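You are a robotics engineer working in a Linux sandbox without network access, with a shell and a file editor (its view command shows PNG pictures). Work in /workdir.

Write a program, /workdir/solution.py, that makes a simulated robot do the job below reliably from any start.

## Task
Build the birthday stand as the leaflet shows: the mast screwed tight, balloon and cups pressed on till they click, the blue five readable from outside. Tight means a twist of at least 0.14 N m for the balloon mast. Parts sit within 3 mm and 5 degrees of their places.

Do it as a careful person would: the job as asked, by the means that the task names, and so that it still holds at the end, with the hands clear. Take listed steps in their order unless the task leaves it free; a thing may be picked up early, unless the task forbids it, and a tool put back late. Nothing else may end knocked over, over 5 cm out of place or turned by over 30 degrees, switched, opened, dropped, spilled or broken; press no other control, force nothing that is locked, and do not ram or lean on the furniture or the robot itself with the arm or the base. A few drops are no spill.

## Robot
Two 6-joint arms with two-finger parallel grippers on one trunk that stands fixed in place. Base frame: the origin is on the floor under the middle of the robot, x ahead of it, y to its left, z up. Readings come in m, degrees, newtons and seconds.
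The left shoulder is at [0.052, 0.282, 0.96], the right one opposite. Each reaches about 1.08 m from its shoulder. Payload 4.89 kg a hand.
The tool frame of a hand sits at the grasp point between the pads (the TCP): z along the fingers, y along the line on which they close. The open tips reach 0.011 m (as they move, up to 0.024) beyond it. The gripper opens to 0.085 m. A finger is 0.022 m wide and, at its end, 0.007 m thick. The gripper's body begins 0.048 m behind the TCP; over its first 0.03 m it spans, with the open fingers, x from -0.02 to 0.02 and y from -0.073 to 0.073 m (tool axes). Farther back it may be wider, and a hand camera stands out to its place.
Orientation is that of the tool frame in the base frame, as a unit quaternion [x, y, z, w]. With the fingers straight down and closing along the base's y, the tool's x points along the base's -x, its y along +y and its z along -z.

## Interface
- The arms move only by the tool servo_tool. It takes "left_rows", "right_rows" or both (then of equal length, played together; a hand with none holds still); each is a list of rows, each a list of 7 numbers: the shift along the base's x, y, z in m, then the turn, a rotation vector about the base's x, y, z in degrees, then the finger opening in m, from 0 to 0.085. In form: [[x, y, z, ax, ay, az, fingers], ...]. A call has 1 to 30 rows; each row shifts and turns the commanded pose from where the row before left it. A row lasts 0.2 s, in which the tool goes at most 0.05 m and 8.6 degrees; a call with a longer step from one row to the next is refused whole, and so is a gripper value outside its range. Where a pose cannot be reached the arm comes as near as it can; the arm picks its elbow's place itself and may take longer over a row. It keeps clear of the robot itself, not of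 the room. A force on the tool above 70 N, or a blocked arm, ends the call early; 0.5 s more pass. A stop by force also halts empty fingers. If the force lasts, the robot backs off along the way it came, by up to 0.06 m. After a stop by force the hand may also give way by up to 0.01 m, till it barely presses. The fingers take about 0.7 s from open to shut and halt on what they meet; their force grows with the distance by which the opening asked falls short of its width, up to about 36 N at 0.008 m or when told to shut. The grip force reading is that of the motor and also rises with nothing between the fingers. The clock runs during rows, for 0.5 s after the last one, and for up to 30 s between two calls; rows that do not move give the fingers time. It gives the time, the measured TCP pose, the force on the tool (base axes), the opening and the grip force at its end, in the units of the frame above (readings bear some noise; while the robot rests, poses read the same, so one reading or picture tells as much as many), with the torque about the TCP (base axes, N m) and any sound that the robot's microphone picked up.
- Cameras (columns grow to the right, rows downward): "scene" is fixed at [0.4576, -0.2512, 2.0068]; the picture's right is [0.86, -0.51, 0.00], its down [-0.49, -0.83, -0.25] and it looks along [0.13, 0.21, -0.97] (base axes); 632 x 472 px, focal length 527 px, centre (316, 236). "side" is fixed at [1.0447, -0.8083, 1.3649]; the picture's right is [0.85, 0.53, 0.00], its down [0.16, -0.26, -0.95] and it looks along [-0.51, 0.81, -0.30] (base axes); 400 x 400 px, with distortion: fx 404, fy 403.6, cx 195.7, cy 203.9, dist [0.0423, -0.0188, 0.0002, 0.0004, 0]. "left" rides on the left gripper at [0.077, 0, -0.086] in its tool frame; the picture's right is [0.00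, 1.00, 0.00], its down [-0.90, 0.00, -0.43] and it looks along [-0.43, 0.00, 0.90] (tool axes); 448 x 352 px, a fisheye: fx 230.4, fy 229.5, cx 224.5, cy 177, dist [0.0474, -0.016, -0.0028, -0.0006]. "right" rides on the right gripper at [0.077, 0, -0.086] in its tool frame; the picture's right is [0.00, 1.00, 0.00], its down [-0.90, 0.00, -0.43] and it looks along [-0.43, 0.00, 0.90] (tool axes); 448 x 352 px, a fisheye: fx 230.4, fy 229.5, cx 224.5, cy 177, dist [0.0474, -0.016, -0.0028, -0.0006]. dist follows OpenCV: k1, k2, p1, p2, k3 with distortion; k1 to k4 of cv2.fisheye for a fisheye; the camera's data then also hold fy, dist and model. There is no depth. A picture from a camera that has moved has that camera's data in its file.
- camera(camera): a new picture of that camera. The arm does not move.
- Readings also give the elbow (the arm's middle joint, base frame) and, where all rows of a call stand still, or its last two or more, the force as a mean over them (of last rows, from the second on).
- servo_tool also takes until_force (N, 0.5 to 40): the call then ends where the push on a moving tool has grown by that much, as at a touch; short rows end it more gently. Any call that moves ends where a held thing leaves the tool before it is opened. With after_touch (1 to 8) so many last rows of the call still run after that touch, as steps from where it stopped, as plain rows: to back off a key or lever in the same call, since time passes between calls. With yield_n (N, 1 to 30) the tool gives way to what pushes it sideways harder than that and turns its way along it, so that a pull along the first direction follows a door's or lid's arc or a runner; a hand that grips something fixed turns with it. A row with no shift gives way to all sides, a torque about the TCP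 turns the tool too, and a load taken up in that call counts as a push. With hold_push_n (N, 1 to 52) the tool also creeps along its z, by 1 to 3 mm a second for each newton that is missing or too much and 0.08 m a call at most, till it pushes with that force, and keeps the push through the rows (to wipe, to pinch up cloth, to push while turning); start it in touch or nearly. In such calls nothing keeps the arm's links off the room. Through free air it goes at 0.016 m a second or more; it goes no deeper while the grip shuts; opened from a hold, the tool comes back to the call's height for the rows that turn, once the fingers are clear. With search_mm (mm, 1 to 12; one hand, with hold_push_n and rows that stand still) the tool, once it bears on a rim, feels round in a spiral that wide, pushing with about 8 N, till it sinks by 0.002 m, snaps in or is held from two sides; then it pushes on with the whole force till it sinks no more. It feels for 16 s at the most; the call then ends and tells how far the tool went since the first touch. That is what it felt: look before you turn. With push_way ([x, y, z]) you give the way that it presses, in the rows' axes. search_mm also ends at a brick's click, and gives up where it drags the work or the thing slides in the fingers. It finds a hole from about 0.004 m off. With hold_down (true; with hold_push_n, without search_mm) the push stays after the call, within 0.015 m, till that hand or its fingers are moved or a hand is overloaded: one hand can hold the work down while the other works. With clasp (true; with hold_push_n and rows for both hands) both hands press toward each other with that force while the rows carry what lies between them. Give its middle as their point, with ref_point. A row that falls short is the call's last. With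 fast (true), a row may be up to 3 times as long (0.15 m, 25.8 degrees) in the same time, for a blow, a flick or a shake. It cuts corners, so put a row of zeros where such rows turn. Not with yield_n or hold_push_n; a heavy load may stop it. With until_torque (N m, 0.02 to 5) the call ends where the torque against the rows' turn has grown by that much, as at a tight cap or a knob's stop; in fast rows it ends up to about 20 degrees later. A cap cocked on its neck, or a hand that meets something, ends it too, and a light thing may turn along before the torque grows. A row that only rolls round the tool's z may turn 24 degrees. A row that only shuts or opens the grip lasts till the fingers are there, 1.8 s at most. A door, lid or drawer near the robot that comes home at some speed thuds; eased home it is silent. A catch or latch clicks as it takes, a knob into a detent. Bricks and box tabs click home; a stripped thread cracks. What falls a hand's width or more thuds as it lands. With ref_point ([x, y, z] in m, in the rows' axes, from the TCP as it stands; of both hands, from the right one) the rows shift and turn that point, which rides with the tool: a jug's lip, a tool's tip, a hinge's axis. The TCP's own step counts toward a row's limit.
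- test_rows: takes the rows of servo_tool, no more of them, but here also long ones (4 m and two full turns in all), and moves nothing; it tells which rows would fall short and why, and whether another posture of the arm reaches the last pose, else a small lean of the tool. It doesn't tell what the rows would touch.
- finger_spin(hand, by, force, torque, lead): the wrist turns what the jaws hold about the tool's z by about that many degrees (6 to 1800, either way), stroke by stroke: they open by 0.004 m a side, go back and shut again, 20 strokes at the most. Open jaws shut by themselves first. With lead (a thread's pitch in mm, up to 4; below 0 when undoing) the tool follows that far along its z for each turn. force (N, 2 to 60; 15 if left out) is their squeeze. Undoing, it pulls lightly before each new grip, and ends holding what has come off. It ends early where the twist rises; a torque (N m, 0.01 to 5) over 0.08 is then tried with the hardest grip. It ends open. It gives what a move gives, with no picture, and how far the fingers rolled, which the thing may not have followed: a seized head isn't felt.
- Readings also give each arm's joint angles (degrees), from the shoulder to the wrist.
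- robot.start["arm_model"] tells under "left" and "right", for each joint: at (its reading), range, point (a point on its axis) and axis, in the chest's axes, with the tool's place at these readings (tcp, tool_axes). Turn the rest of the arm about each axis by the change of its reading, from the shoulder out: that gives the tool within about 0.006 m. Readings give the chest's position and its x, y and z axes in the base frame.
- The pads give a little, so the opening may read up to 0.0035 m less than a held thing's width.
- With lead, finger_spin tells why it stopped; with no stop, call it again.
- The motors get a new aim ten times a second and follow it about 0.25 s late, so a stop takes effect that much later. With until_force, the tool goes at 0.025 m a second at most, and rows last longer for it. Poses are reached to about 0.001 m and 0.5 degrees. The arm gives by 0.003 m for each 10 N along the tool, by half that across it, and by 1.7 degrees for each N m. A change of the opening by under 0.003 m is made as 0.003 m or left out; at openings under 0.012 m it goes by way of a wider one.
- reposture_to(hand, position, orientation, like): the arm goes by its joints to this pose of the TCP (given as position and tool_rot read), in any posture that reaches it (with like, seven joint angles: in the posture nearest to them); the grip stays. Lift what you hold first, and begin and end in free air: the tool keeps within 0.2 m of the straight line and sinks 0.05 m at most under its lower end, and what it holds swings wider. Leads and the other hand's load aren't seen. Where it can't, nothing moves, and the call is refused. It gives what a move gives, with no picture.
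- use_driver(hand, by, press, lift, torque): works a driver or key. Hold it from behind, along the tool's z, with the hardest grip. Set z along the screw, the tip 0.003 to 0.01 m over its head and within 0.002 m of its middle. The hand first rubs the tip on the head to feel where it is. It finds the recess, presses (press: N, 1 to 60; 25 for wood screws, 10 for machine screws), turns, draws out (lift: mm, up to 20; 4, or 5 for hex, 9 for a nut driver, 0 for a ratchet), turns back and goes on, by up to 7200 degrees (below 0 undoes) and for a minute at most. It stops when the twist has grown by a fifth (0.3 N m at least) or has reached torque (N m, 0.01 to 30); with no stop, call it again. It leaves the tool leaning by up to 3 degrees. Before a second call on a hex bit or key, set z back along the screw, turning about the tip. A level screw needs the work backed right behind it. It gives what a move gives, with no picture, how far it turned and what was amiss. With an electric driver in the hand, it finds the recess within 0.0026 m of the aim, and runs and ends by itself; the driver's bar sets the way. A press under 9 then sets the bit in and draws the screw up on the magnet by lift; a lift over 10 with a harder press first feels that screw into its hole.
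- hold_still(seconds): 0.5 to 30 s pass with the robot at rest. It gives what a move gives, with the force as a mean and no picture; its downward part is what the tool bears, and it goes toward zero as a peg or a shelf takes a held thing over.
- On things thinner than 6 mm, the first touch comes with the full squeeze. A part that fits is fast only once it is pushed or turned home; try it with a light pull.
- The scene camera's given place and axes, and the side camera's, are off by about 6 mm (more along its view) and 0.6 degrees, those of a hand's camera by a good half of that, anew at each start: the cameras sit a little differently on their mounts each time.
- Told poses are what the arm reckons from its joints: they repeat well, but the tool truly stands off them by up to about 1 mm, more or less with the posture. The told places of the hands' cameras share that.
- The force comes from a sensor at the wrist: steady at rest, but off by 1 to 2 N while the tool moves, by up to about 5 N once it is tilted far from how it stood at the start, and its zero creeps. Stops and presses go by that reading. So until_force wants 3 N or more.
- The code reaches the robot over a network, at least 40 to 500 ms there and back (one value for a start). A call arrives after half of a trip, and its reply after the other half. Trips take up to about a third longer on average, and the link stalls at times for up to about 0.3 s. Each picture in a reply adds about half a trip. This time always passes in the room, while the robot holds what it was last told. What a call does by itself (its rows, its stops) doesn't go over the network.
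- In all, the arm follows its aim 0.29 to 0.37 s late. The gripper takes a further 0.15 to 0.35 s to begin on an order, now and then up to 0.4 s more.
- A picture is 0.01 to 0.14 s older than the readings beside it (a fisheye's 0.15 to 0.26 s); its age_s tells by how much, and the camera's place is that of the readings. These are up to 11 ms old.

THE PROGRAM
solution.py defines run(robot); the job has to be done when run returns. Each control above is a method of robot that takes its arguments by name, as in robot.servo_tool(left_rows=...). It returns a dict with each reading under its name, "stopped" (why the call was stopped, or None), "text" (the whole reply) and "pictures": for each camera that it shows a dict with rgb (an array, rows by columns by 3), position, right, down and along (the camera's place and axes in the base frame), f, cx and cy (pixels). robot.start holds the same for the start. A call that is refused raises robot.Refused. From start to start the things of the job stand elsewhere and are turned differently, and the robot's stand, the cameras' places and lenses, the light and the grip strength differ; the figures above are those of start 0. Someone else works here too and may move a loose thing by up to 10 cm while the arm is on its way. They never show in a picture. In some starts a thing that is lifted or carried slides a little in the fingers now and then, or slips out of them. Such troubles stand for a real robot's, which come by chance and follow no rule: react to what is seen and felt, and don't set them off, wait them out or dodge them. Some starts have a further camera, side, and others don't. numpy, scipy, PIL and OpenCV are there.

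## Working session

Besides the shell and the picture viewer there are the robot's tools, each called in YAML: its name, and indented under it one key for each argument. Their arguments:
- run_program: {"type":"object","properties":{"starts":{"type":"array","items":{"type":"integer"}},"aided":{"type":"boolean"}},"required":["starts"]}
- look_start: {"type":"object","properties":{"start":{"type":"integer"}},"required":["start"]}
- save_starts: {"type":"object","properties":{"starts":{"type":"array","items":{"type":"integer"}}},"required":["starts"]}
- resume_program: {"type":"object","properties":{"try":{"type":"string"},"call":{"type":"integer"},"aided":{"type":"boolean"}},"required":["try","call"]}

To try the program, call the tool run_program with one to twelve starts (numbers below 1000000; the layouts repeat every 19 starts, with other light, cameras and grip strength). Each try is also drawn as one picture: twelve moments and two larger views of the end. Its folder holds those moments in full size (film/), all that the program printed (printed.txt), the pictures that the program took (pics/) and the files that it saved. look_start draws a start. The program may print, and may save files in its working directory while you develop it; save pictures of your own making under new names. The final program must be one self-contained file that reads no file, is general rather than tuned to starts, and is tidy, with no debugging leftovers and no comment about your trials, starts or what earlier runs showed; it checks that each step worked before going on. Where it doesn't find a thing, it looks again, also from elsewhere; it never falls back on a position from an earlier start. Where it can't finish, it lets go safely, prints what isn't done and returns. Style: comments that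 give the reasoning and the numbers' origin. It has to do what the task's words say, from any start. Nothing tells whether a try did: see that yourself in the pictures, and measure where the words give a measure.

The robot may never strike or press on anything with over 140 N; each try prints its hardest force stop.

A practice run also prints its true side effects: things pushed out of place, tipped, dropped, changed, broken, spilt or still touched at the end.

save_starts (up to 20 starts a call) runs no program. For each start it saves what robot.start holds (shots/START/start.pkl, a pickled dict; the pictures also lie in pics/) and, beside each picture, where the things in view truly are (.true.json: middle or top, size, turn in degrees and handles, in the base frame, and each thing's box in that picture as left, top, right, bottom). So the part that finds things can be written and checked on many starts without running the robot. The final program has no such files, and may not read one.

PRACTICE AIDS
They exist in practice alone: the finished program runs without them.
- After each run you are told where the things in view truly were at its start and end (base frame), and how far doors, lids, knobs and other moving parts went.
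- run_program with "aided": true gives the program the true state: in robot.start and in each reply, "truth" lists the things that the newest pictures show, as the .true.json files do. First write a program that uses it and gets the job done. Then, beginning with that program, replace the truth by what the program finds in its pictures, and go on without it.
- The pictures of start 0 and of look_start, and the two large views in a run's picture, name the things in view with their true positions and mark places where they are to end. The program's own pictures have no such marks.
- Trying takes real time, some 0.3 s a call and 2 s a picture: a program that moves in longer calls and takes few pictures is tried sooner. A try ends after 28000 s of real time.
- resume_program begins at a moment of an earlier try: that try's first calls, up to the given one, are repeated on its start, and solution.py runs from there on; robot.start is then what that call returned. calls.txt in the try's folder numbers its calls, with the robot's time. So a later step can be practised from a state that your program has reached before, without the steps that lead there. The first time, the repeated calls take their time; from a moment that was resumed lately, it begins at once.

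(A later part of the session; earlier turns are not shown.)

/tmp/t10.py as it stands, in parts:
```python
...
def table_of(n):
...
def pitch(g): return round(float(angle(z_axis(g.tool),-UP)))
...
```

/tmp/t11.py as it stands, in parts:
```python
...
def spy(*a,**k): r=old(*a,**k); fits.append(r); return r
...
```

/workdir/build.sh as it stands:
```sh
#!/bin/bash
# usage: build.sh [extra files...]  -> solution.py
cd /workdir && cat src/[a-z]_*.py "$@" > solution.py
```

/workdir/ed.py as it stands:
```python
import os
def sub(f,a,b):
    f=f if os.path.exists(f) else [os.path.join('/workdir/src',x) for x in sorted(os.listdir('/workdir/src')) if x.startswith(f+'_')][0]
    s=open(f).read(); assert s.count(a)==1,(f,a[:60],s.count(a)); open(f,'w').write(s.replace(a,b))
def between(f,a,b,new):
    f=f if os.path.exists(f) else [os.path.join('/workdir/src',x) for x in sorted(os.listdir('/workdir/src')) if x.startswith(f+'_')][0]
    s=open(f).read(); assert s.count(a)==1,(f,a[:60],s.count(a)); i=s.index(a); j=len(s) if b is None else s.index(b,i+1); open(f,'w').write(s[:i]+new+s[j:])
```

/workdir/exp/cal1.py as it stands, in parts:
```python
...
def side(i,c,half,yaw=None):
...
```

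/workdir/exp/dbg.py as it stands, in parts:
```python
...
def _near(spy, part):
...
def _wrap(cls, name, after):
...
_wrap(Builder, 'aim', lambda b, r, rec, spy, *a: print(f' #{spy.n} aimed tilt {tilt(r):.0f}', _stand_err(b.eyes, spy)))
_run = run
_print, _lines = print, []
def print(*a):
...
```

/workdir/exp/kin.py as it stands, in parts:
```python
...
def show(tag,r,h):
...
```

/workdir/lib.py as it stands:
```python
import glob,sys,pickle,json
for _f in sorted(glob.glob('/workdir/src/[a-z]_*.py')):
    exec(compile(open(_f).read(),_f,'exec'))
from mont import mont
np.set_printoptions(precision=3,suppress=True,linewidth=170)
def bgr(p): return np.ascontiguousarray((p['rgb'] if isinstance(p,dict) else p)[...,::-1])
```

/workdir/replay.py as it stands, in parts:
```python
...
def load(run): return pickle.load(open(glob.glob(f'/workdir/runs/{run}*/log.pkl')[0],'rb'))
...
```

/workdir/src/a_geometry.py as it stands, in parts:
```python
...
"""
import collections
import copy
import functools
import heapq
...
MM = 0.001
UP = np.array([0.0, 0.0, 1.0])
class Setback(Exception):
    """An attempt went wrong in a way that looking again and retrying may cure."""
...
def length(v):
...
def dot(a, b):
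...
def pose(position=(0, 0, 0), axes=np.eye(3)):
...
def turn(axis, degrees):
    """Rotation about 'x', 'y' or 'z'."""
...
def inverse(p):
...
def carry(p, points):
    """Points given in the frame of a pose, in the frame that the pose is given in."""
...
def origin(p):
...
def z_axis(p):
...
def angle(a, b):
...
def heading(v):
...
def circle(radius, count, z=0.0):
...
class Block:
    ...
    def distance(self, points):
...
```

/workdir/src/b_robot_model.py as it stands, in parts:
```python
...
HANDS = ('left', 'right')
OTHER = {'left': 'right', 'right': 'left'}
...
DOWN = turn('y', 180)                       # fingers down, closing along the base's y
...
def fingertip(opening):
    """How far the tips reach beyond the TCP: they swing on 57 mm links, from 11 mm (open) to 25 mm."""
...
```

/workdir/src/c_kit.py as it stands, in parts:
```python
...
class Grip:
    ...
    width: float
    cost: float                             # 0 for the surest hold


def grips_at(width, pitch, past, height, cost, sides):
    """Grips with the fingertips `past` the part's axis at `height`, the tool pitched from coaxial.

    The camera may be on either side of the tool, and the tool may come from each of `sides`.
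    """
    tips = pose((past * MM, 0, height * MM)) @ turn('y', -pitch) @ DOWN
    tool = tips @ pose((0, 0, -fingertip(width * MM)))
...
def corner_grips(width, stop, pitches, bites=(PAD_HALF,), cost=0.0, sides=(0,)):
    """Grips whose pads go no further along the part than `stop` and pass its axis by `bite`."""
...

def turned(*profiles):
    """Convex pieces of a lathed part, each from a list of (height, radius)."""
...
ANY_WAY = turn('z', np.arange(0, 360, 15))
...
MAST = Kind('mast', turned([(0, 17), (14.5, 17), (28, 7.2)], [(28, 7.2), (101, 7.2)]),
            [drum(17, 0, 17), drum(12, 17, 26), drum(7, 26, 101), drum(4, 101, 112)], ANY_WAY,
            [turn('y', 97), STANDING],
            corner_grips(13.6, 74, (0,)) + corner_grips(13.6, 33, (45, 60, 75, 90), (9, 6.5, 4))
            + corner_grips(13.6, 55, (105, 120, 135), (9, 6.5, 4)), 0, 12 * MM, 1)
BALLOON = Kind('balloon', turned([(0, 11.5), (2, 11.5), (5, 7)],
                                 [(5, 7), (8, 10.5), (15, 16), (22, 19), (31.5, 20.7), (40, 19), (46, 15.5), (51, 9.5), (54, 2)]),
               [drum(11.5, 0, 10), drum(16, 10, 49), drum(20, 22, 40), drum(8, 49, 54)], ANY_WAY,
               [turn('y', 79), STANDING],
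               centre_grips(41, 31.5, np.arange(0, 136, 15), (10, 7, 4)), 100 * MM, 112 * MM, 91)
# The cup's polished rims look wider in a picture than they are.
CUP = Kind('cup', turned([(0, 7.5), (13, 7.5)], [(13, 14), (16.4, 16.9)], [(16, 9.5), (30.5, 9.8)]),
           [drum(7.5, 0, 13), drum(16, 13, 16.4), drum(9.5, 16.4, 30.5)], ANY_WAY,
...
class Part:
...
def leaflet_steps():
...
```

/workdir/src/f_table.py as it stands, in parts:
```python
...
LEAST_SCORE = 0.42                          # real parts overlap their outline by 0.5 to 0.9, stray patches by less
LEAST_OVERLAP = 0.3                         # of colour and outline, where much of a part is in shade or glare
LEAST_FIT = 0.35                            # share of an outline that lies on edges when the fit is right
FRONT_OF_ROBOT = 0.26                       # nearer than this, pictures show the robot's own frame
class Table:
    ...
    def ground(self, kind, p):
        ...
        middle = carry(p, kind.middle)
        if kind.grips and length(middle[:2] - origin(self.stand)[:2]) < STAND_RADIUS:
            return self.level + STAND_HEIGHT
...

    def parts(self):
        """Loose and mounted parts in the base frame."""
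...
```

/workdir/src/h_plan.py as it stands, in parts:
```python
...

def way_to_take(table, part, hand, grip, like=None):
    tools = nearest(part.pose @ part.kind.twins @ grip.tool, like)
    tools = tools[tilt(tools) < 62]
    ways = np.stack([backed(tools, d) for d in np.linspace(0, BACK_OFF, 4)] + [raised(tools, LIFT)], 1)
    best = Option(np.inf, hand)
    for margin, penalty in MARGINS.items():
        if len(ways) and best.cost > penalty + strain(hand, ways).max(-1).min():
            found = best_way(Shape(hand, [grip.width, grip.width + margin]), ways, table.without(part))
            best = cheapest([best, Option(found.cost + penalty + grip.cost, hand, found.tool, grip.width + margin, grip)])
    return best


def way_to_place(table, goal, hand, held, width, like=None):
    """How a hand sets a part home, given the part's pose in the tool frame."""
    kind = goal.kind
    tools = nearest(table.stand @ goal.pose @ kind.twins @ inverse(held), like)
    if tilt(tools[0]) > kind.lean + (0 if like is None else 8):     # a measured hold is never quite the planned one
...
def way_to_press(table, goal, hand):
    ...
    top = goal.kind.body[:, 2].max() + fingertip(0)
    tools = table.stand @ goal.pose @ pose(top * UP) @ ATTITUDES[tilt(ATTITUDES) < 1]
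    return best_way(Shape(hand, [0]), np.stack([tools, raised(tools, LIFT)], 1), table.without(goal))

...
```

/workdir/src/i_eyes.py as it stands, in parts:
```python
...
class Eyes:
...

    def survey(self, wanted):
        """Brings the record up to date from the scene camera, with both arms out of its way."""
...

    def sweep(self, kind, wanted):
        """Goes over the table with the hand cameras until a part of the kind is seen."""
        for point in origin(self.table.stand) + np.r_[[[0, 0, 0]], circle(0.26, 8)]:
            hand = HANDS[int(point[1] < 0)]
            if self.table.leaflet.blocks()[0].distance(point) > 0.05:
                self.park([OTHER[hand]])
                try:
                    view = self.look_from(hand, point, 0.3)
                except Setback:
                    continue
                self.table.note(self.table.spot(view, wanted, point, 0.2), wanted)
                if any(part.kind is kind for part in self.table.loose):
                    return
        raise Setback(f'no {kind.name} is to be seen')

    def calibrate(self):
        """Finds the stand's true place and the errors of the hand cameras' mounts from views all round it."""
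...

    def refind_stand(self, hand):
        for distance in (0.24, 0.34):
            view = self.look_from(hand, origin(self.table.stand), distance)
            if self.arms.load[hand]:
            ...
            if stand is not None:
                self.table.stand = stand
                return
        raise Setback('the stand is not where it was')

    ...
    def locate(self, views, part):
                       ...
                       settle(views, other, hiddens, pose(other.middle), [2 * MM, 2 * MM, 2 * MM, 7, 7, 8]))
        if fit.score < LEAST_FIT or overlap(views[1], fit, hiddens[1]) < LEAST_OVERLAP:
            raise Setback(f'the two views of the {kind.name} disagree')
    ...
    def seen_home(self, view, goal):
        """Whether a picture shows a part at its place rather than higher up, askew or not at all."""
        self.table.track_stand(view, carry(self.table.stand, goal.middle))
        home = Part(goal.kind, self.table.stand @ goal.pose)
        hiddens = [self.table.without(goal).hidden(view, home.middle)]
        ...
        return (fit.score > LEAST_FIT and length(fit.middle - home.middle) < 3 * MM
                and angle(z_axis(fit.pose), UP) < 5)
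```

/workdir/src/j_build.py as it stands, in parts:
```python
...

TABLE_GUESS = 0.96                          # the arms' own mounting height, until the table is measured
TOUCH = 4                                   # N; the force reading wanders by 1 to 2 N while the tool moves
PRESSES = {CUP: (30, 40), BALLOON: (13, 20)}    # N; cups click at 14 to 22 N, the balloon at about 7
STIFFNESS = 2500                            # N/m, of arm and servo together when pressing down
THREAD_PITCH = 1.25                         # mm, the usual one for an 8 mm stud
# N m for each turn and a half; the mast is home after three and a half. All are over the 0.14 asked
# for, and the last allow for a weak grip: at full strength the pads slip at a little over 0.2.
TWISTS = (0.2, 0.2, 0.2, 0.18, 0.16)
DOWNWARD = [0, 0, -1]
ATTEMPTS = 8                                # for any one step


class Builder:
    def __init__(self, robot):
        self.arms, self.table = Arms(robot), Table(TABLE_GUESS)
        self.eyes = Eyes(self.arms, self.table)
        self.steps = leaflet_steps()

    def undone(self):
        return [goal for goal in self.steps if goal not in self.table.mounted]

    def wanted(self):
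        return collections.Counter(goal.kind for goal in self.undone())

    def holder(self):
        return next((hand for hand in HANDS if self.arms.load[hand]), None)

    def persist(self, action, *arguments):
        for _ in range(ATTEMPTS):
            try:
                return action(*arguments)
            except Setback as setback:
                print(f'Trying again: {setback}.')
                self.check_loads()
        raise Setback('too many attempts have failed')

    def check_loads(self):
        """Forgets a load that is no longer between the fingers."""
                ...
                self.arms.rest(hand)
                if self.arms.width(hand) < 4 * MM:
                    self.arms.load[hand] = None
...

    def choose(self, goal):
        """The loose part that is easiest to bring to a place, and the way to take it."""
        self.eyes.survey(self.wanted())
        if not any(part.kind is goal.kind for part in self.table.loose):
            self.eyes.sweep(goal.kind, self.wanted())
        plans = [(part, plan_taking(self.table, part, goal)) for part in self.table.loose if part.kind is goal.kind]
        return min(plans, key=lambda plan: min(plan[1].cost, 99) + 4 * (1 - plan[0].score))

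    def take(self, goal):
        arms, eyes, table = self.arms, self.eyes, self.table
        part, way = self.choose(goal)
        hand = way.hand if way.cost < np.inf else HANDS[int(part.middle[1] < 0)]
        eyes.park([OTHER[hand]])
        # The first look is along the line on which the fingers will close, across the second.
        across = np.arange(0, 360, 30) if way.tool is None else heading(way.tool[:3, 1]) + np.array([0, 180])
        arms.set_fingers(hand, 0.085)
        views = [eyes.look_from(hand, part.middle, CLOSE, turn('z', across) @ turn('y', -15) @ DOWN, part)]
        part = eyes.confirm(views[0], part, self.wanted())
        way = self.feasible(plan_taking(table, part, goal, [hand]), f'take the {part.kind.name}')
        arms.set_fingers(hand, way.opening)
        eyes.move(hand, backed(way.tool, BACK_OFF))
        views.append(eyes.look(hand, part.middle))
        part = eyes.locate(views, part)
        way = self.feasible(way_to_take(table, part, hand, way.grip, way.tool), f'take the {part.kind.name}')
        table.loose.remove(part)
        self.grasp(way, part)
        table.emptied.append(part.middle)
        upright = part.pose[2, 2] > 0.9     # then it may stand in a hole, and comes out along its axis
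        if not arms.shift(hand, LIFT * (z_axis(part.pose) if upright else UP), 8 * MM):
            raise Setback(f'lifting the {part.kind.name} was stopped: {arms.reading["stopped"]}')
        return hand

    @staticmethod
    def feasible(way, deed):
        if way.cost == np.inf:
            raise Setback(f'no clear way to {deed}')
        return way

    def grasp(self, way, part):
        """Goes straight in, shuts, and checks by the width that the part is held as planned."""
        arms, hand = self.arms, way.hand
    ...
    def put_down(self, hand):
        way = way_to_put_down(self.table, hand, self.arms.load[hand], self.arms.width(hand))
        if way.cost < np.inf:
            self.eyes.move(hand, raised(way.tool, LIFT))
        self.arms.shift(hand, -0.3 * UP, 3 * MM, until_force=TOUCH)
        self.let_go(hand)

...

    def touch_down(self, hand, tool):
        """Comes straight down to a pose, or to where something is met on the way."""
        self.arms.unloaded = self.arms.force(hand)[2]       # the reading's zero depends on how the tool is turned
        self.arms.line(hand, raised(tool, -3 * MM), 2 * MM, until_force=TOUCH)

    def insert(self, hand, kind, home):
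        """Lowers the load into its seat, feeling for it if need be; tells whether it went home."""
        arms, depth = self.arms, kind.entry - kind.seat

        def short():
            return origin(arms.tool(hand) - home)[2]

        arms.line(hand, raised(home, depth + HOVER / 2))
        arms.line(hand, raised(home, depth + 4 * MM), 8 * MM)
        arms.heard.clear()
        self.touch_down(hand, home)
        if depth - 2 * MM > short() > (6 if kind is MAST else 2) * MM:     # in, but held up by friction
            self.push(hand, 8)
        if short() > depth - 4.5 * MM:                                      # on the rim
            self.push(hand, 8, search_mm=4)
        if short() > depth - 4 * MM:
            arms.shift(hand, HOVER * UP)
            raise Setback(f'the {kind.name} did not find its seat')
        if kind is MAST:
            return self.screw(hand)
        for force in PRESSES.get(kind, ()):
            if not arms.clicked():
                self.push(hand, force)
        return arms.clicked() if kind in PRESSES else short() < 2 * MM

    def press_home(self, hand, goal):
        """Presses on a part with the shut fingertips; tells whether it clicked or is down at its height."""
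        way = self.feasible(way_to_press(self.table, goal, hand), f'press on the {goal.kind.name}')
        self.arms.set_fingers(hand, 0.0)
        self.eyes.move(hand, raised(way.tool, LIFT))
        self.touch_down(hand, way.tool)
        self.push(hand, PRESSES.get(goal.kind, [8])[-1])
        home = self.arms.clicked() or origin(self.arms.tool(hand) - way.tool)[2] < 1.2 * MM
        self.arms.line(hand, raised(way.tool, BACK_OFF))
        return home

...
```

```bash
cd /workdir && cat > /tmp/e1.py <<'E'
import sys; sys.path.insert(0,'/workdir')
from ed import *
sub('c','''    cost: float                             # 0 for the surest hold
''','''    cost: float                             # 0 for the surest hold
    skew: float = 0.0                       # by this much the shutting fingers turn a lying part into line

    @property
    def approach(self):
        """The TCP in the part's frame before the fingers shut."""
        pivot = pose(carry(self.tool, (0, 0, fingertip(self.width))) * UP)
        return pivot @ turn('x', self.skew) @ inverse(pivot) @ self.tool
''')
sub('c','''def turned(*profiles):''','''def askew(grips):
    """The same grips for a part so far off that the hand cannot turn square to it."""
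    return [Grip(grip.tool, grip.width, grip.cost + abs(skew) / 5, skew) for grip in grips for skew in (-34, -17, 17, 34)]


def turned(*profiles):''')
sub('c','''            + corner_grips(13.6, 55, (105, 120, 135), (9, 6.5, 4)), 0, 12 * MM, 1)''','''            + corner_grips(13.6, 55, (105, 120, 135), (9, 6.5, 4))
            + askew(corner_grips(13.6, 55, (45, 60, 120, 135), (6.5,))), 0, 12 * MM, 1)''')
sub('c','[(13, 14), (16.4, 16.9)], [(16, 9.5), (30.5, 9.8)])','[(13, 14), (16.4, 16.4)], [(16, 9.5), (30.5, 9.5)])')
sub('c',"# The cup's polished rims look wider in a picture than they are.\n","")
between('h','def way_to_take(','def way_to_place(','''def way_to_take(table, part, hand, grip, like=None):
    tools = nearest(part.pose @ part.kind.twins @ grip.approach, like)
    tools = tools[tilt(tools) < 62]
    best = Option(np.inf, hand)
    if not len(tools) or (grip.skew and part.pose[2, 2] > 0.5):
        return best
    ways = np.stack([backed(tools, d) for d in np.linspace(0, BACK_OFF, 4)] + [raised(tools, LIFT)], 1)
    for margin, penalty in MARGINS.items():
        opening = grip.width + margin + 32 * MM * np.tan(np.radians(abs(grip.skew)))    # a slanting pad is 32 mm long
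        if best.cost > penalty + strain(hand, ways).max(-1).min():
            found = best_way(Shape(hand, [grip.width, opening]), ways, table.without(part))
            best = cheapest([best, Option(found.cost + penalty + grip.cost, hand, found.tool, opening, grip)])
    return best


''')
sub('i',"if fit.score < LEAST_FIT or overlap(views[1], fit, hiddens[1]) < LEAST_OVERLAP:","if fit.score < LEAST_FIT:")
sub('f',"LEAST_OVERLAP = 0.3                         # of colour and outline, where much of a part is in shade or glare\n","")
sub('i','''    def survey(self, wanted):''','''    def look_across(self, hand, point, line, subject):
        """A close, slanting view of a point from either end of a level line, or from any side."""
        sides = np.arange(0, 360, 30) if line is None else heading(line) + np.array([0, 180])
        return self.look_from(hand, point, CLOSE, turn('z', sides) @ turn('y', -15) @ DOWN, subject)

    def survey(self, wanted):''')
between('i','    def sweep(','    def calibrate(','''    def sweep(self, kind, wanted):
        """Goes over the table with the hand cameras until all parts of a kind are known."""
        for point in origin(self.table.stand) + np.r_[[[0, 0, 0]], circle(0.2, 6), circle(0.36, 10)]:
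            hand = HANDS[int(point[1] < 0)]
            if len(self.table.of_kind(kind)) == wanted[kind]:
                return
            if self.table.leaflet.blocks()[0].distance(point) > 0.03 and point[0] > FRONT_OF_ROBOT:
                self.park([OTHER[hand]])
                with contextlib.suppress(Setback):          # a spot that cannot be viewed is left out
                    view = self.look_from(hand, point, 0.3)
                    self.table.note(self.table.spot(view, wanted, point, 0.17), wanted)

''')
sub('a','import collections\n','import collections\nimport contextlib\n')
sub('f','''    def parts(self):''','''    def of_kind(self, kind):
        return [part for part in self.loose if part.kind is kind]

    def on_stand(self, point):
        return length((point - origin(self.stand))[:2]) < STAND_RADIUS

    def parts(self):''')
sub('f',"if kind.grips and length(middle[:2] - origin(self.stand)[:2]) < STAND_RADIUS:","if kind.grips and self.on_stand(middle):")
sub('i','''                and angle(z_axis(fit.pose), UP) < 5)
''','''                and angle(z_axis(fit.pose), UP) < 5)

    def seen_reversed(self, hand, goal):
        """Whether a mounted figure, seen face on, plainly shows its back to the outside."""
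        table = self.table
        home = table.stand @ goal.pose
        view = self.look_across(hand, carry(home, goal.kind.middle), home[:3, 1], goal)
        table.track_stand(view, origin(home))
        hiddens = [table.without(goal).hidden(view, origin(home))]
        fits = [settle([view], Part(goal.kind, p), hiddens, p, [MM, MM, MM, 1, 1, 2], 6)
                for p in table.stand @ goal.pose @ turn('z', [0, 180])]
        return likelier(*fits) is fits[1]
''')
between('j','TABLE_GUESS =','class Builder:','''TABLE_GUESS = 0.96                          # the arms' own mounting height, until the table is measured
TOUCH = 4                                   # N; the force reading wanders by 1 to 2 N while the tool moves
SEATING = 8                                 # N; slides a peg down a hole's chamfer without dragging the stand
PRESSES = {CUP: (30, 42), BALLOON: (13, 20)}    # N, in the grip and under the fingertips; they click at 27 and 7 at most
STIFFNESS = 2500                            # N/m, of arm and servo together when pressing down
PROUD = 1.8 * MM                            # a part felt to stand no higher than this over its place is home
THREAD_PITCH = 1.25                         # mm, the usual one for an 8 mm stud
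# N m for each turn and a half; the mast is home after three and a half. All are over the 0.14 asked
# for, and the last allow for a weak grip: at full strength the pads slip at a little over 0.2.
TWISTS = (0.2, 0.2, 0.2, 0.18, 0.16)
DOWNWARD = [0, 0, -1]
ATTEMPTS = 12                               # for any one step
ATTEMPTS_PER_HOLD = 3                       # after these the part is put down and taken anew


''')
between('j','class Builder:','    def check_loads','''class Builder:
    def __init__(self, robot):
        self.arms, self.table = Arms(robot), Table(TABLE_GUESS)
        self.eyes = Eyes(self.arms, self.table)
        self.undone = leaflet_steps()
        self.hand = None                    # the one that last set a part in its seat
        self.felt_home = False              # whether that part then clicked, went all the way in or came tight
        self.tries_with_hold = 0

    def wanted(self):
        return collections.Counter(goal.kind for goal in self.undone if goal not in self.table.mounted)

    def holder(self):
        return next((hand for hand in HANDS if self.arms.load[hand]), None)

    def persist(self, action, *arguments):
        for _ in range(ATTEMPTS):
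            try:
                return action(*arguments)
            except Setback as setback:
                print(f'Trying again: {setback}.')
                self.check_loads()
        raise Setback('too many attempts have failed')

''')
between('j','    def choose(','    @staticmethod','''    def choose(self, goal):
        """The loose part that is best brought to a place next, and the way to take it."""
        table, kind = self.table, goal.kind
        self.eyes.survey(self.wanted())
        self.eyes.sweep(kind, self.wanted())
        if not table.of_kind(kind):
            raise Setback(f'no {kind.name} is to be seen')
        # A part that has landed on the stand is in the way of the others, so it goes first.
        parts = [part for part in table.of_kind(kind) if table.on_stand(part.middle)] or table.of_kind(kind)
        plans = [(part, plan_taking(table, part, goal)) for part in parts]
        return min(plans, key=lambda plan: min(plan[1].cost, 99) + 4 * (1 - plan[0].score))

    def take(self, goal):
        arms, eyes, table, deed = self.arms, self.eyes, self.table, f'take the {goal.kind.name}'
        part, way = self.choose(goal)
        hand = way.hand if way.cost < np.inf else HANDS[int(part.middle[1] < 0)]
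        eyes.park([OTHER[hand]])
        arms.set_fingers(hand, 0.085)
        # The first look is along the line on which the fingers will close, the second across it.
        for _ in range(2):
            line = None if way.tool is None else way.tool[:3, 1]
            first = eyes.look_across(hand, part.middle, line, part)
            part = eyes.confirm(first, part, self.wanted())
            way = self.feasible(plan_taking(table, part, goal, [hand]), deed)
            if line is not None and abs(dot(line, way.tool[:3, 1])) > 0.8:
                break
        arms.set_fingers(hand, way.opening)
        eyes.move(hand, backed(way.tool, BACK_OFF))
        part = eyes.locate([first, eyes.look(hand, part.middle)], part)
        way = self.feasible(way_to_take(table, part, hand, way.grip, way.tool), deed)
        self.grasp(way, part)
        table.loose.remove(part)
        table.emptied.append(part.middle)
        self.tries_with_hold = 0
        upright = part.pose[2, 2] > 0.9     # then it may stand in a hole, and comes out along its axis
        if not arms.shift(hand, LIFT * (z_axis(part.pose) if upright else UP), 8 * MM):
            raise Setback(f'lifting the {part.kind.name} was stopped: {arms.reading["stopped"]}')
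        return hand

''')
between('j','    def touch_down(',None,'''    def touch_down(self, hand, tool):
        """Comes straight down to a little beyond a pose; tells whether it met something on the way."""
        self.arms.unloaded = self.arms.force(hand)[2]       # the reading's zero depends on how the tool is turned
        return not self.arms.line(hand, raised(tool, -3 * MM), 2 * MM, until_force=TOUCH)

    def insert(self, hand, kind, home):
        """Lowers the load into its seat, feeling for it if need be; tells whether it went home."""
        arms, depth = self.arms, kind.entry - kind.seat

        def short():
            if arms.width(hand) < EMPTY:
                raise Setback(f'the {kind.name} has slipped out')
            return origin(arms.tool(hand) - home)[2]

        arms.line(hand, raised(home, depth + HOVER / 2))
        arms.line(hand, raised(home, depth + 4 * MM), 8 * MM)
        arms.heard.clear()
        self.touch_down(hand, home)
        if short() > (6 * MM if kind is MAST else PROUD):                   # the mast rests on its thread
            self.push(hand, SEATING)
        if short() > depth - 3 * MM:                                        # still on the rim
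            self.push(hand, SEATING, search_mm=4)
        if short() > depth - 3 * MM:
            arms.shift(hand, HOVER * UP)
            raise Setback(f'the {kind.name} did not find its seat')
        if kind is MAST:
            return self.screw(hand, origin(arms.tool(hand) @ arms.load[hand].pose))
        # The search can overshoot and cock the part in the fingers; pressed like that, it would jam.
        if kind in PRESSES and not arms.clicked() and length(origin(arms.tool(hand) - home)[:2]) < 2 * MM:
            self.push(hand, PRESSES[kind][0])
        return arms.clicked() if kind in PRESSES else short() < PROUD

    def screw(self, hand, foot):
        """Spins the mast down; tells whether the twist at the wrist then reached one of those asked for."""
        arms = self.arms
        upright = best_way(Shape(hand, [SHAFT.width]), (pose(foot) @ ANY_WAY @ SHAFT.tool)[:, None], self.table, arms.tool(hand))
        for twist in TWISTS:
            reply = arms.call('finger_spin', hand=hand, by=540, force=15, torque=twist, lead=THREAD_PITCH)
            arms.order[hand] = arms.width(hand)
            if 'torque asked for' in (reply['stopped'] or ''):
                return True
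        return False
''')
E
python3 /tmp/e1.py; tail -20 src/j_build.py | head -5
```

```text
        if short() > depth - 3 * MM:
            arms.shift(hand, HOVER * UP)
            raise Setback(f'the {kind.name} did not find its seat')
        if kind is MAST:
            return self.screw(hand, origin(arms.tool(hand) @ arms.load[hand].pose))
```

```bash
cd /workdir && cat > /tmp/e2.py <<'E'
import sys; sys.path.insert(0,'/workdir')
from ed import *
sub('j',"return self.screw(hand, origin(arms.tool(hand) @ arms.load[hand].pose))","return self.screw(hand, goal)")
sub('j',"""    def insert(self, hand, kind, home):""","""    def insert(self, hand, goal, home):""")
sub('j',"arms, depth = self.arms, kind.entry - kind.seat","arms, kind, depth = self.arms, goal.kind, goal.kind.entry - goal.kind.seat")
sub('j',"        if short() > (6 * MM if kind is MAST else PROUD):                   # the mast rests on its thread\n","        if short() > (THREAD_LENGTH if kind is MAST else PROUD):\n")
sub('j',"THREAD_PITCH = 1.25 ","THREAD_LENGTH = 6 * MM                      # how far over its place the mast may rest on the start of its thread\nTHREAD_PITCH = 1.25 ")
sub('j',"PRESSES = {CUP: (30, 42), BALLOON: (13, 20)}    # N, in the grip and under the fingertips; they click at 27 and 7 at most",
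 "# N: first in the grip, then under the fingertips. Cups click at 14 to 27 N, the balloon at about 7.\nPRESSES = {CUP: (30, 42, 52), BALLOON: (13, 20, 30)}")
sub('j',"DOWNWARD = [0, 0, -1]\n","DOWNWARD = [0, 0, -1]\nEMPTY = 4 * MM                              # shut fingers that read less hold nothing\n")
sub('j',"if self.arms.width(hand) < 4 * MM:","if self.arms.width(hand) < EMPTY:")
between('j','    def screw(',None,'''    def screw(self, hand, goal):
        """Spins the mast down; tells whether the twist at the wrist then reached one of those asked for."""
        arms, grip = self.arms, MAST.grips[0]
        if not arms.load[hand] or tilt(arms.tool(hand)) > 1.5:              # the hand has to be in line with it
            way = way_to_place(self.table.without(goal), goal, hand, inverse(grip.tool), grip.width, arms.tool(hand))
            arms.set_fingers(hand, grip.width + RELEASE)
            arms.line(hand, self.feasible(way, 'turn the mast').tool, 3 * MM, until_force=TOUCH + 2)
        for twist in TWISTS:
            reply = arms.call('finger_spin', hand=hand, by=540, force=15, torque=twist, lead=THREAD_PITCH)
            arms.order[hand] = arms.width(hand)
            if 'torque asked for' in (reply['stopped'] or ''):
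                return True
        return False

    def place(self, goal):
        arms, table = self.arms, self.table
        self.tries_with_hold += 1
        if self.holder() and self.tries_with_hold > ATTEMPTS_PER_HOLD:
            self.put_down(self.holder())
        hand = self.holder() or self.take(goal)
        if way_to_place(table, goal, hand, arms.load[hand].pose, arms.width(hand)).cost == np.inf:
            hand = self.hand_over(hand, goal)
        self.eyes.park([OTHER[hand]])
        self.hand, self.felt_home = hand, self.insert(hand, goal, self.aim(hand, goal))
        table.mounted.append(goal)
        self.let_go(hand)

    # Making sure

    def press_on(self, goal):
        """Presses on a part with the shut fingertips; gives by how much it then is off its height."""
        arms, kind = self.arms, goal.kind
        ways = [way_to_press(self.table, goal, hand) for hand in (self.hand, OTHER[self.hand])]
        way = self.feasible(ways[int(ways[0].cost == np.inf)], f'press on the {kind.name}')
        hand = self.hand = way.hand
        self.eyes.park([OTHER[hand]])
        arms.set_fingers(hand, 0.0)
        self.eyes.move(hand, raised(way.tool, LIFT))
        off = np.inf
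        if self.touch_down(hand, way.tool):
            for force in PRESSES[kind][1:] if kind in PRESSES else [SEATING]:
                self.push(hand, force)
                off = abs(origin(arms.tool(hand) - way.tool)[2])
                if off < PROUD:
                    break
        arms.line(hand, raised(way.tool, BACK_OFF))
        return off

    def secure(self, goal):
        """Checks a part that has been let go of by eye and, in any doubt, by pressing on it."""
        eyes, table, kind = self.eyes, self.table, goal.kind
        view = eyes.look(self.hand, origin(table.stand))
        if not table.track_stand(view, origin(table.stand @ goal.pose)):
            view = eyes.refind_stand(self.hand)
        if not (eyes.seen_home(view, goal) and self.felt_home):
            off = self.press_on(goal)
            if kind is MAST and off < THREAD_LENGTH and (off > PROUD or not self.felt_home):
                self.felt_home = self.screw(self.hand, goal)
                self.let_go(self.hand)
                raise Setback('the mast was not yet tight')
            if off > PROUD:
                table.mounted.remove(goal)
                raise Setback(f'the {kind.name} is not home')
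        if kind is FIVE and eyes.seen_reversed(self.hand, goal):
            table.mounted.remove(goal)
            table.loose.append(Part(kind, table.stand @ goal.pose @ turn('z', 180)))
            raise Setback('the five faces inward')

    def mount(self, goal):
        if goal not in self.table.mounted:
            self.place(goal)
        self.secure(goal)

    def build(self):
        self.persist(self.get_bearings)
        while self.undone:
            self.persist(self.mount, self.undone[0])
            del self.undone[0]

    def stand_clear(self):
        """Sets down whatever is still held and takes both hands away."""
        for hand in HANDS:
            if self.arms.load[hand]:
                self.persist(self.put_down, hand)
        self.persist(self.eyes.park)


def run(robot):
    builder = Builder(robot)
    for stage in (builder.build, builder.stand_clear):
        try:
            stage()
        except Setback as setback:
            print(f'Giving up: {setback}.')
    undone = ', '.join(goal.kind.name for goal in builder.undone)
    print(f'Not done: {undone}.' if undone else 'The birthday stand is built.')
''')
sub('i','''                self.table.stand = stand
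                return
        raise Setback('the stand is not where it was')''','''                self.table.stand = stand
                return view
        raise Setback('the stand is not where it was')''')
sub('i','''    def refind_stand(self, hand):
''','''    def refind_stand(self, hand):
        """Seeks the stand from further off, as after someone has moved it; gives the view that shows it."""
''')
sub('i',"        self.table.track_stand(view, carry(self.table.stand, goal.middle))\n","")
sub('h',"    tools = table.stand @ goal.pose @ pose(top * UP) @ ATTITUDES[tilt(ATTITUDES) < 1]\n","    turns = ANY_WAY if goal.kind.round else turn('z', [0, 180])     # the tips' width goes along a figure's top\n    tools = table.stand @ goal.pose @ pose(top * UP) @ turns @ DOWN\n")
sub('j',"""        way = way_to_put_down(self.table, hand, self.arms.load[hand], self.arms.width(hand))
        if way.cost < np.inf:
            self.eyes.move(hand, raised(way.tool, LIFT))
""","""        way = way_to_put_down(self.table, hand, self.arms.load[hand], self.arms.width(hand))
        if way.cost < np.inf:
            self.eyes.park([OTHER[hand]])
            self.eyes.move(hand, raised(way.tool, LIFT))
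""")
sub('exp/dbg.py',"_run = run\n","""_wrap(Eyes, 'seen_reversed', lambda e, r, rec, spy, h, g: print(f' #{spy.n} reversed {r}', _near(spy, Part(g.kind, e.table.stand @ g.pose))))
_wrap(Builder, 'press_on', lambda b, r, rec, spy, g: print(f' #{spy.n} PRESSED {g.kind.name} off {r * 1000:.1f}'))
_wrap(Builder, 'mount', lambda b, r, rec, spy, g: print(f'MOUNTED {g.kind.name} felt {b.felt_home}'))
_run = run
""")
E
python3 /tmp/e2.py && ./build.sh exp/dbg.py && (time python3 fake.py 5) 2>&1 | tail -5; grep -E "Trying|MOUNTED|PRESS|rever|Giv" /tmp/dbg.txt | cut -c1-100 | head -40; python3 /tmp/t11.py 017 | grep cup
```

```text
12 retries; Not done: mast, balloon, cup, cup, cup, cup, cup, star, heart, five, candle, candle, candle, candle, candle. ; real 101

real	1m41.769s
user	1m37.532s
sys	0m0.562s
Trying again: no clear way to take the mast.
Trying again: no clear way to take the mast.
Trying again: no clear way to take the mast.
Trying again: no clear way to take the mast.
Trying again: no clear way to take the mast.
Trying again: no clear way to take the mast.
Trying again: no clear way to take the mast.
Trying again: no clear way to take the mast.
Trying again: no clear way to take the mast.
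Trying again: no clear way to take the mast.
Trying again: no clear way to take the mast.
Trying again: no clear way to take the mast.
Giving up: too many attempts have failed.
120 locate cup 0.73  (array([-0.3,  0.7, -0.3]), 0.1, -149) 0.1s
130 measure_load cup 0.89  (array([0.2, 0.9, 2.3]), 0.6, 73) 0.0s
142 seen_home cup 0.81 True (array([ 1. ,  1.2, -0.4]), -0.4, -153) 0.0s
156 locate cup 0.64  (array([-1.6,  1.1,  0.2]), 0.1, -151) 0.1s
166 measure_load cup 0.67  (array([-0.8, -0. ,  0.5]), 0.3, -33) 0.0s
177 seen_home cup 0.86 True (array([-0.9,  0.5,  1.2]), 1.8, 11) 0.0s
190 locate cup 0.60  (array([1.4, 2.2, 0.4]), 0.1, -127) 0.0s
200 measure_load cup 0.94  (array([ 0.3,  1.9, -0.3]), 0.2, -122) 0.0s
217 seen_home cup 0.78 False (array([ 0. ,  0.8, -0.1]), -0.6, -75) 0.0s
240 locate cup 0.62  (array([1.2, 0.8, 0.1]), 0.2, -2) 0.1s
250 measure_load cup 0.93  (array([0.9, 2.4, 0.5]), 1.7, 31) 0.0s
261 seen_home cup 0.88 True (array([0.9, 1.9, 1.3]), 1.9, 169) 0.0s
275 locate cup 0.71  (array([-1.3, -0.2,  0.2]), 0.1, 37) 0.1s
285 measure_load cup 0.87  (array([-0.8,  0.6,  0.8]), 1.3, -178) 0.1s
297 seen_home cup 0.85 True (array([-0.7, -0.4, -0.5]), 2.1, 152) 0.0s
```

```bash
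cd /workdir && cat > /tmp/e3.py <<'E'
import sys; sys.path.insert(0,'/workdir')
from ed import *
between('j','''        if short() > (THREAD_LENGTH if kind is MAST else PROUD):''','''        return arms.clicked() if kind in PRESSES''','''        if short() > (THREAD_LENGTH if kind is MAST else PROUD):
            self.push(hand, PRESSES[kind][0] if kind in PRESSES else SEATING)
        # Still on the rim? The search can cock the part in the fingers, so no hard push follows in the grip.
        rim = short()
        if rim > 0.65 * depth and not arms.clicked():
            self.push(hand, SEATING, search_mm=4)
            if short() > rim - 1.5 * MM:
                arms.shift(hand, HOVER * UP)
                raise Setback(f'the {kind.name} did not find its seat')
        if kind is MAST:
            return self.screw(hand, goal)
''')
E
python3 /tmp/e3.py; ./build.sh exp/dbg.py; cat > /tmp/t13.py <<'E'
import sys; sys.path[:0]=['/workdir','/tmp']
from t10 import *
tb=table_of(5); p=[p for p in tb.loose if p.kind is MAST][0]; goal=leaflet_steps()[0]
for stop in (33,45,55):
 for bite in (6.5,4):
  gs=askew(corner_grips(13.6,stop,(45,60,120,135),(bite,)))
  w=cheapest([way_to_take(tb,p,h,g) for h in HANDS for g in gs])
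  print(stop,bite,w.hand,'%.1f'%w.cost,w.grip and (pitch(w.grip),w.grip.skew), w.grip and plan_hand_over(tb.without(p),goal,w.hand,Part(MAST,inverse(w.grip.tool)),w.grip.width) is not None)
E
python3 /tmp/t13.py
```

```text
33 6.5 right 6.0 (60, 17) True
33 4 right 5.6 (60, 17) True
45 6.5 right 7.6 (45, 17) False
45 4 right 7.0 (60, 17) False
55 6.5 right 8.9 (45, 17) False
55 4 right 8.4 (45, 17) False
```

```bash
cd /workdir && python3 - <<'E'
from ed import *
sub('c',"askew(corner_grips(13.6, 55, (45, 60, 120, 135), (6.5,)))","askew(corner_grips(13.6, 35, (45, 60), (5,)) + corner_grips(13.6, 55, (120, 135), (5,)))")
E
./build.sh exp/dbg.py && (time python3 fake.py 5) 2>&1 | tail -5; grep -E "Trying|MOUNTED|PRESS|rever|Giv" /tmp/dbg.txt | cut -c1-100 | uniq -c | head -40
```

```text
12 retries; Not done: mast, balloon, cup, cup, cup, cup, cup, star, heart, five, candle, candle, candle, candle, candle. ; real 160

real	2m40.309s
user	2m36.653s
sys	0m0.467s
      1  #76 PRESSED mast off inf
      1 Trying again: the mast is not home.
     11 Trying again: the two views of the mast disagree.
      1 Giving up: too many attempts have failed.
```

run_program:
  starts: [0,5]
  aided: true

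```text
start 0: the program ran to its end; ended at 1044 s after 570 calls; force stops 0; side effects: none; picture: runs/018_start0/film.png
truly, at the start (base frame, m): birthday stand middle [0.69, 0.016, 0.989], turned 43.0 degrees; birthday candle middle [0.391, 0.056, 1.021], turned -45.0 degrees; birthday candle middle [0.431, 0.095, 1.021], turned -45.0 degrees; birthday candle middle [0.47, 0.135, 1.021], turned -45.0 degrees; birthday candle middle [0.51, 0.175, 1.021], turned -45.0 degrees; birthday candle middle [0.549, 0.214, 1.021], turned -45.0 degrees; wooden five middle [0.533, -0.152, 1.004], turned -55.0 degrees; wooden heart middle [0.727, -0.214, 1.003], turned -45.0 degrees; wooden star middle [0.762, -0.178, 1.004], turned -45.0 degrees; candle cup middle [0.501, -0.013, 0.985], turned 125.0 degrees; candle cup middle [0.571, 0.289, 0.985], turned 2.0 degrees; candle cup middle [0.375, 0.134, 0.985], turned 155.0 degrees; candle cup middle [0.349, 0.015, 0.985], turned 149.0 degrees; candle cup middle [0.485, -0.093, 0.985], turned -36.0 degrees; balloon mast middle [0.873, -0.215, 0.982], turned -50.0 degrees; wooden balloon middle [0.865, -0.052, 0.989], turned -43.0 degrees
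truly, at the end (base frame, m): birthday stand middle [0.69, 0.016, 0.989], turned 43.0 degrees; birthday candle middle [0.701, -0.075, 1.044], turned 36.0 degrees; birthday candle middle [0.627, 0.084, 1.044], turned -72.0 degrees; birthday candle middle [0.735, 0.096, 1.044], turned 49.0 degrees; birthday candle middle [0.606, -0.023, 1.044], turned -31.0 degrees; birthday candle middle [0.78, -0.002, 1.044], turned -60.0 degrees; wooden five middle [0.752, -0.052, 1.015], turned 43.0 degrees; wooden heart middle [0.6, 0.034, 1.009], turned -101.0 degrees; wooden star middle [0.679, 0.108, 1.01], turned 7.0 degrees; candle cup middle [0.606, -0.022, 0.998], turned 0.0 degrees; candle cup middle [0.78, -0.002, 0.997], turned 36.0 degrees; candle cup middle [0.627, 0.084, 0.998], turned -145.0 degrees; candle cup middle [0.735, 0.096, 0.997], turned 131.0 degrees; candle cup middle [0.701, -0.075, 0.998], turned 107.0 degrees; balloon mast middle [0.69, 0.016, 1.052], turned 174.0 degrees; wooden balloon middle [0.69, 0.016, 1.123], turned 87.0 degrees
6 retries; The birthday stand is built. ; real 671

start 5: the program ran to its end; ended at 1421 s after 615 calls; force stops 0; side effects: none; picture: runs/018_start5/film.png
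truly, at the start (base frame, m): birthday stand middle [0.692, 0.051, 0.989], turned -45.0 degrees; birthday candle middle [0.462, 0.127, 1.021], turned -45.0 degrees; birthday candle middle [0.501, 0.166, 1.021], turned -45.0 degrees; birthday candle middle [0.541, 0.206, 1.021], turned -45.0 degrees; birthday candle middle [0.581, 0.245, 1.021], turned -45.0 degrees; birthday candle middle [0.62, 0.285, 1.021], turned -45.0 degrees; wooden five middle [0.85, 0.107, 1.004], turned 57.0 degrees; wooden heart middle [0.76, -0.139, 1.003], turned -54.0 degrees; wooden star middle [0.801, -0.109, 1.004], turned -54.0 degrees; candle cup middle [0.525, -0.002, 0.985], turned 96.0 degrees; candle cup middle [0.576, -0.047, 0.985], turned 53.0 degrees; candle cup middle [0.696, 0.299, 0.985], turned 143.0 degrees; candle cup middle [0.404, 0.159, 0.985], turned -87.0 degrees; candle cup middle [0.523, 0.291, 0.985], turned 118.0 degrees; balloon mast middle [1.005, -0.029, 0.982], turned -50.0 degrees; wooden balloon middle [0.906, -0.088, 0.989], turned 151.0 degrees
truly, at the end (base frame, m): birthday stand middle [0.69, 0.05, 0.989], turned -45.0 degrees; birthday candle middle [0.462, 0.127, 1.021], turned -45.0 degrees; birthday candle middle [0.501, 0.166, 1.021], turned -45.0 degrees; birthday candle middle [0.541, 0.206, 1.021], turned -45.0 degrees; birthday candle middle [0.581, 0.245, 1.021], turned -45.0 degrees; birthday candle middle [0.62, 0.285, 1.021], turned -45.0 degrees; wooden five middle [0.85, 0.107, 1.004], turned 57.0 degrees; wooden heart middle [0.76, -0.139, 1.003], turned -54.0 degrees; wooden star middle [0.801, -0.109, 1.004], turned -54.0 degrees; candle cup middle [0.525, -0.002, 0.985], turned 96.0 degrees; candle cup middle [0.576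, -0.047, 0.985], turned 53.0 degrees; candle cup middle [0.696, 0.299, 0.985], turned 143.0 degrees; candle cup middle [0.404, 0.159, 0.985], turned -87.0 degrees; candle cup middle [0.523, 0.291, 0.985], turned 118.0 degrees; balloon mast middle [0.69, 0.05, 1.052], turned -175.0 degrees; wooden balloon middle [0.906, -0.088, 0.989], turned 151.0 degrees
12 retries; Not done: mast, balloon, cup, cup, cup, cup, cup, star, heart, five, candle, candle, candle, candle, candle. ; real 1010
```

```bash
cd /workdir && cat > show.sh <<'E'
#!/bin/bash
# show.sh RUN [from-regex] : compact view of a run's log
grep -v "until_force': 6" runs/$1*/dbg.txt | grep -v " survey " | sed -e "s/'//g; s/hold_push_n/push/; s/until_force/uf/; s/hand: [a-z]*, by: 540, force: 15, //; s/, lead: 1.25//; s/  */ /g" | cut -c1-125
E
chmod +x show.sh; ./show.sh 018_start0 | sed -n '/MOUNTED balloon/,$p' | grep -v -E "confirm|aimed" | awk '/MOUNTED cup/{c++} c>=5||/Trying|PRESSED|search|MOUNTED/' | head -90; echo; ./show.sh 018_start5 | head -32
```

```text
MOUNTED balloon felt True
MOUNTED cup felt True
MOUNTED cup felt True
Trying again: the cup is not where it was seen.
MOUNTED cup felt True
MOUNTED cup felt True
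MOUNTED cup felt True
 #304 locate 0.61 err [-0.7 0.2 -0.3] tilt 0.1/0 yaw 135/-45.0
 #314 in right moved [0. 0. 0.] 0.0 err [-0.7 -0.2 0.1] tilt 0.4/1 yaw 7/7.0
 #317 t638 r {uf: 4} p[0.6683 0.1066 1.0468] F[1.0, -1.0, -0.9] w0.012 TOUCH 
 #318 t639 r {push: 8} p[0.668 0.1066 1.0334] F[1.4, -0.8, 0.2] w0.012 
 #322 seen_home True err [-0.9 -0.1 -0.3] tilt 0.0/0 yaw -173/7.0 stand [-0.8 0.6] -0.0
MOUNTED star felt True
 #336 locate 0.78 err [-1.3 0.7 -0.4] tilt 0.2/0 yaw 135/-45.0
 #346 in right moved [-1.2 0.2 -2.7] 0.6 err [-1.5 0.2 -2.9] tilt 1.0/0 yaw 79/-101.0
 #349 t688 r {uf: 4} p[0.5981 0.0241 1.0494] F[0.2, -0.7, -0.3] w0.012 TOUCH 
 #350 t690 r {push: 8} p[0.5977 0.0236 1.049 ] F[-0.2, 0.0, 7.4] w0.012 
 #353 t695 r {push: 8, search_mm: 4} p[0.5978 0.0232 1.0352] F[-0.7, -1.0, -0.1] w0.012 SANK 
 #357 seen_home True err [-1.3 1. -0.8] tilt 0.0/0 yaw -101/-101.0 stand [-1. 1.] -0.2
MOUNTED heart felt True
 #370 locate 0.89 err [-1.2 -0. 0.3] tilt 0.2/0 yaw -55/-55.0
 #382 in right moved [2.2 0.2 1.3] 2.0 err [0.2 1.4 1.5] tilt 2.1/0 yaw 43/43.0
 #385 t746 r {uf: 4} p[ 0.7434 -0.0588 1.0494] F[1.3, -0.4, 0.0] w0.012 TOUCH 
 #386 t748 r {push: 8} p[ 0.7431 -0.0591 1.0493] F[1.6, -0.6, 8.5] w0.012 
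 #389 t756 r {push: 8, search_mm: 4} p[ 0.7444 -0.0574 1.035 ] F[0.8, -1.4, -0.1] w0.012 SANK 
 #393 seen_home True err [-0.9 1.4 -0.3] tilt 0.0/0 yaw 43/43.0 stand [-1.5 0.7] -0.1
 #398 t776 r {uf: 4} p[ 0.7514 -0.051 1.0728] F[2.1, -0.7, 0.6] w0.0 TOUCH 
 #399 t778 r {push: 8} p[ 0.7513 -0.0509 1.0728] F[2.0, -0.9, 7.2] w0.0 
 #402 PRESSED five off 0.4
 #405 reversed False err [-0.9 1.4 -0.3] tilt 0.0/0 yaw 43/43.0
MOUNTED five felt False
 #418 locate 0.59 err [1.7 0.9 0.2] tilt 0.4/0 yaw -3/-45.0
 #428 in left moved [-0.4 -1.1 0.2] 0.6 err [-0. 2.3 0.2] tilt 0.7/0 yaw 106/49.0
 #431 t830 l {uf: 4} p[0.736 0.0985 1.0731] F[0.9, 0.2, 0.6] w0.0129 TOUCH 
 #435 seen_home True err [ 1. 1.8 -0.3] tilt 0.0/0 yaw 151/49.0 stand [1.2 1.4] -0.1
MOUNTED candle felt True
 #448 locate 0.55 err [-1.1 0.5 -0.1] tilt 0.2/0 yaw -6/-45.0
 #458 in right moved [ 0.9 -0.6 -0.3] 0.9 err [-0.4 0.8 -0.6] tilt 0.8/0 yaw -17/-72.0
 #461 t876 r {uf: 4} p[0.6281 0.0839 1.0727] F[2.1, 0.8, 4.1] w0.0129 
 #465 seen_home True err [-0.4 -0.5 -0.3] tilt 0.0/0 yaw -137/-72.0 stand [-1.1 -0.2] -0.4
MOUNTED candle felt True
 #478 locate 0.67 err [1.2 0.2 0.4] tilt 0.2/0 yaw -3/-45.0
 #488 in left moved [ 0.2 0. -0.3] 0.4 err [1.6 0.8 0.1] tilt 0.5/0 yaw 9/-47.0
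 #491 t922 l {uf: 4} p[ 0.6089 -0.0206 1.0736] F[0.6, 0.3, 0.4] w0.0129 TOUCH 
 #495 seen_home True err [ 1.5 0.2 -0.3] tilt 0.0/0 yaw -65/-31.0 stand [0.9 1.1] 0.0
MOUNTED candle felt True
 #508 locate 0.58 err [-0.7 0.2 -0.1] tilt 0.2/0 yaw 0/-45.0
 #518 in right moved [ 1.2 0.5 -0.1] 0.5 err [-0.7 1. 0.3] tilt 0.5/0 yaw 67/22.0
 #521 t970 r {uf: 4} p[ 0.7004 -0.0752 1.0724] F[0.6, 0.0, 0.0] w0.0129 TOUCH 
 #525 seen_home True err [-1.7 0.2 -0.3] tilt 0.0/0 yaw 7/36.0 stand [-1.9 0.5] -0.0
MOUNTED candle felt True
 #538 locate 0.53 err [ 8.4 0.2 -0.5] tilt 0.3/0 yaw 1/-45.0
 #548 in right moved [0. 0. 0.] 0.0 err [ 0.6 -2.2 -1. ] tilt 0.2/2 yaw 94/-59.0
 #551 t1017 r {uf: 4} p[ 0.7762 -0.0106 1.0885] F[0.8, -0.2, 0.3] w0.0129 TOUCH 
 #552 t1019 r {push: 8} p[ 0.776 -0.0109 1.0883] F[0.4, -0.7, 7.0] w0.0129 
 #554 t1026 r {push: 8, search_mm: 4} p[ 0.7802 -0.0119 1.0733] F[0.4, -0.9, 0.3] w0.0129 SANK 
 #558 seen_home False err [-2.7 -1.5 -0.3] tilt 0.0/0 yaw 78/-60.0 stand [-2.6 -0.1] -1.2
Trying again: no clear way to press on the candle.
 #560 seen_home False err [-2.7 -1.5 -0.3] tilt 0.0/0 yaw 78/-60.0 stand [-2.6 -0.1] -1.2
Trying again: no clear way to press on the candle.
 #562 seen_home False err [-2.7 -1.5 -0.3] tilt 0.0/0 yaw 78/-60.0 stand [-2.6 -0.1] -1.2
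Trying again: no clear way to press on the candle.
 #564 seen_home False err [-2.7 -1.5 -0.3] tilt 0.0/0 yaw 78/-60.0 stand [-2.6 -0.1] -1.2
Trying again: no clear way to press on the candle.
 #566 seen_home False err [-2.6 -1.5 -0.3] tilt 0.0/0 yaw 78/-60.0 stand [-2.5 -0.1] -1.2
Trying again: no clear way to press on the candle.
 #568 seen_home True err [-2.5 -1.3 -0.3] tilt 0.0/0 yaw 78/-60.0 stand [-2.4 -0. ] -1.1
MOUNTED candle felt True
The birthday stand is built.

calibrated 0.9712361461278213 stand [-0.3 0.4] -0.0 {scene: array([16. , 6. , -1.8]), left: array([ 0.2, -1.9, 2.1]), right: 
 #40 confirm mast 0.49 err [5.5 1. 1.7] tilt 97.0/97 yaw 78/-50.0
 #45 locate 0.74 err [-0.4 0. 2.1] tilt 96.9/97 yaw 79/-50.0
 #58 in right moved [1.3 0.2 1.5] 0.2 err [0.3 0.8 2. ] tilt 20.3/16 yaw 60/-152.0
 #69 in left moved [-4.9 0.6 0.3] 2.7 err [ 2.8 -0.1 2.8] tilt 2.8/5 yaw -165/164.0
 #69 aimed tilt 3 stand [ 0.1 -0.3] 0.0
 #72 t140 l {uf: 4} p[0.6915 0.051 1.1008] F[-0.5, 0.6, 0.4] w0.0141 TOUCH 
 #75 t182 l {torque: 0.2} p[0.6896 0.0497 1.0945] F[-0.5, 0.5, -0.1] w0.0213 540.0
 #76 t230 l {torque: 0.2} p[0.6895 0.0495 1.0925] F[-0.2, -0.4, 0.2] w0.0213 the twist at the wrist rose to the torque asked 
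 #80 seen_home False err [ 0.1 -0.3 1.2] tilt 0.0/0 yaw -45/-175.0 stand [ 0.1 -0.3] -0.3
 #84 t242 l {uf: 4} p[0.6901 0.0487 1.133 ] F[-0.4, 0.3, 0.9] w0.0 TOUCH 
 #85 t244 l {push: 8} p[0.69 0.0487 1.1329] F[-0.9, 0.7, 7.8] w0.0 
 #88 PRESSED mast off 9.9
Trying again: the mast is not home.
Trying again: the mast is not where it was seen.
Trying again: the mast is not where it was seen.
Trying again: the mast is not where it was seen.
Trying again: the mast is not where it was seen.
Trying again: the mast is not where it was seen.
Trying again: the mast is not where it was seen.
Trying again: the mast is not where it was seen.
Trying again: the mast is not where it was seen.
Trying again: the mast is not where it was seen.
Trying again: the mast is not where it was seen.
Trying again: the mast is not where it was seen.
Giving up: too many attempts have failed.
Not done: mast, balloon, cup, cup, cup, cup, cup, star, heart, five, candle, candle, candle, candle, candle.
```

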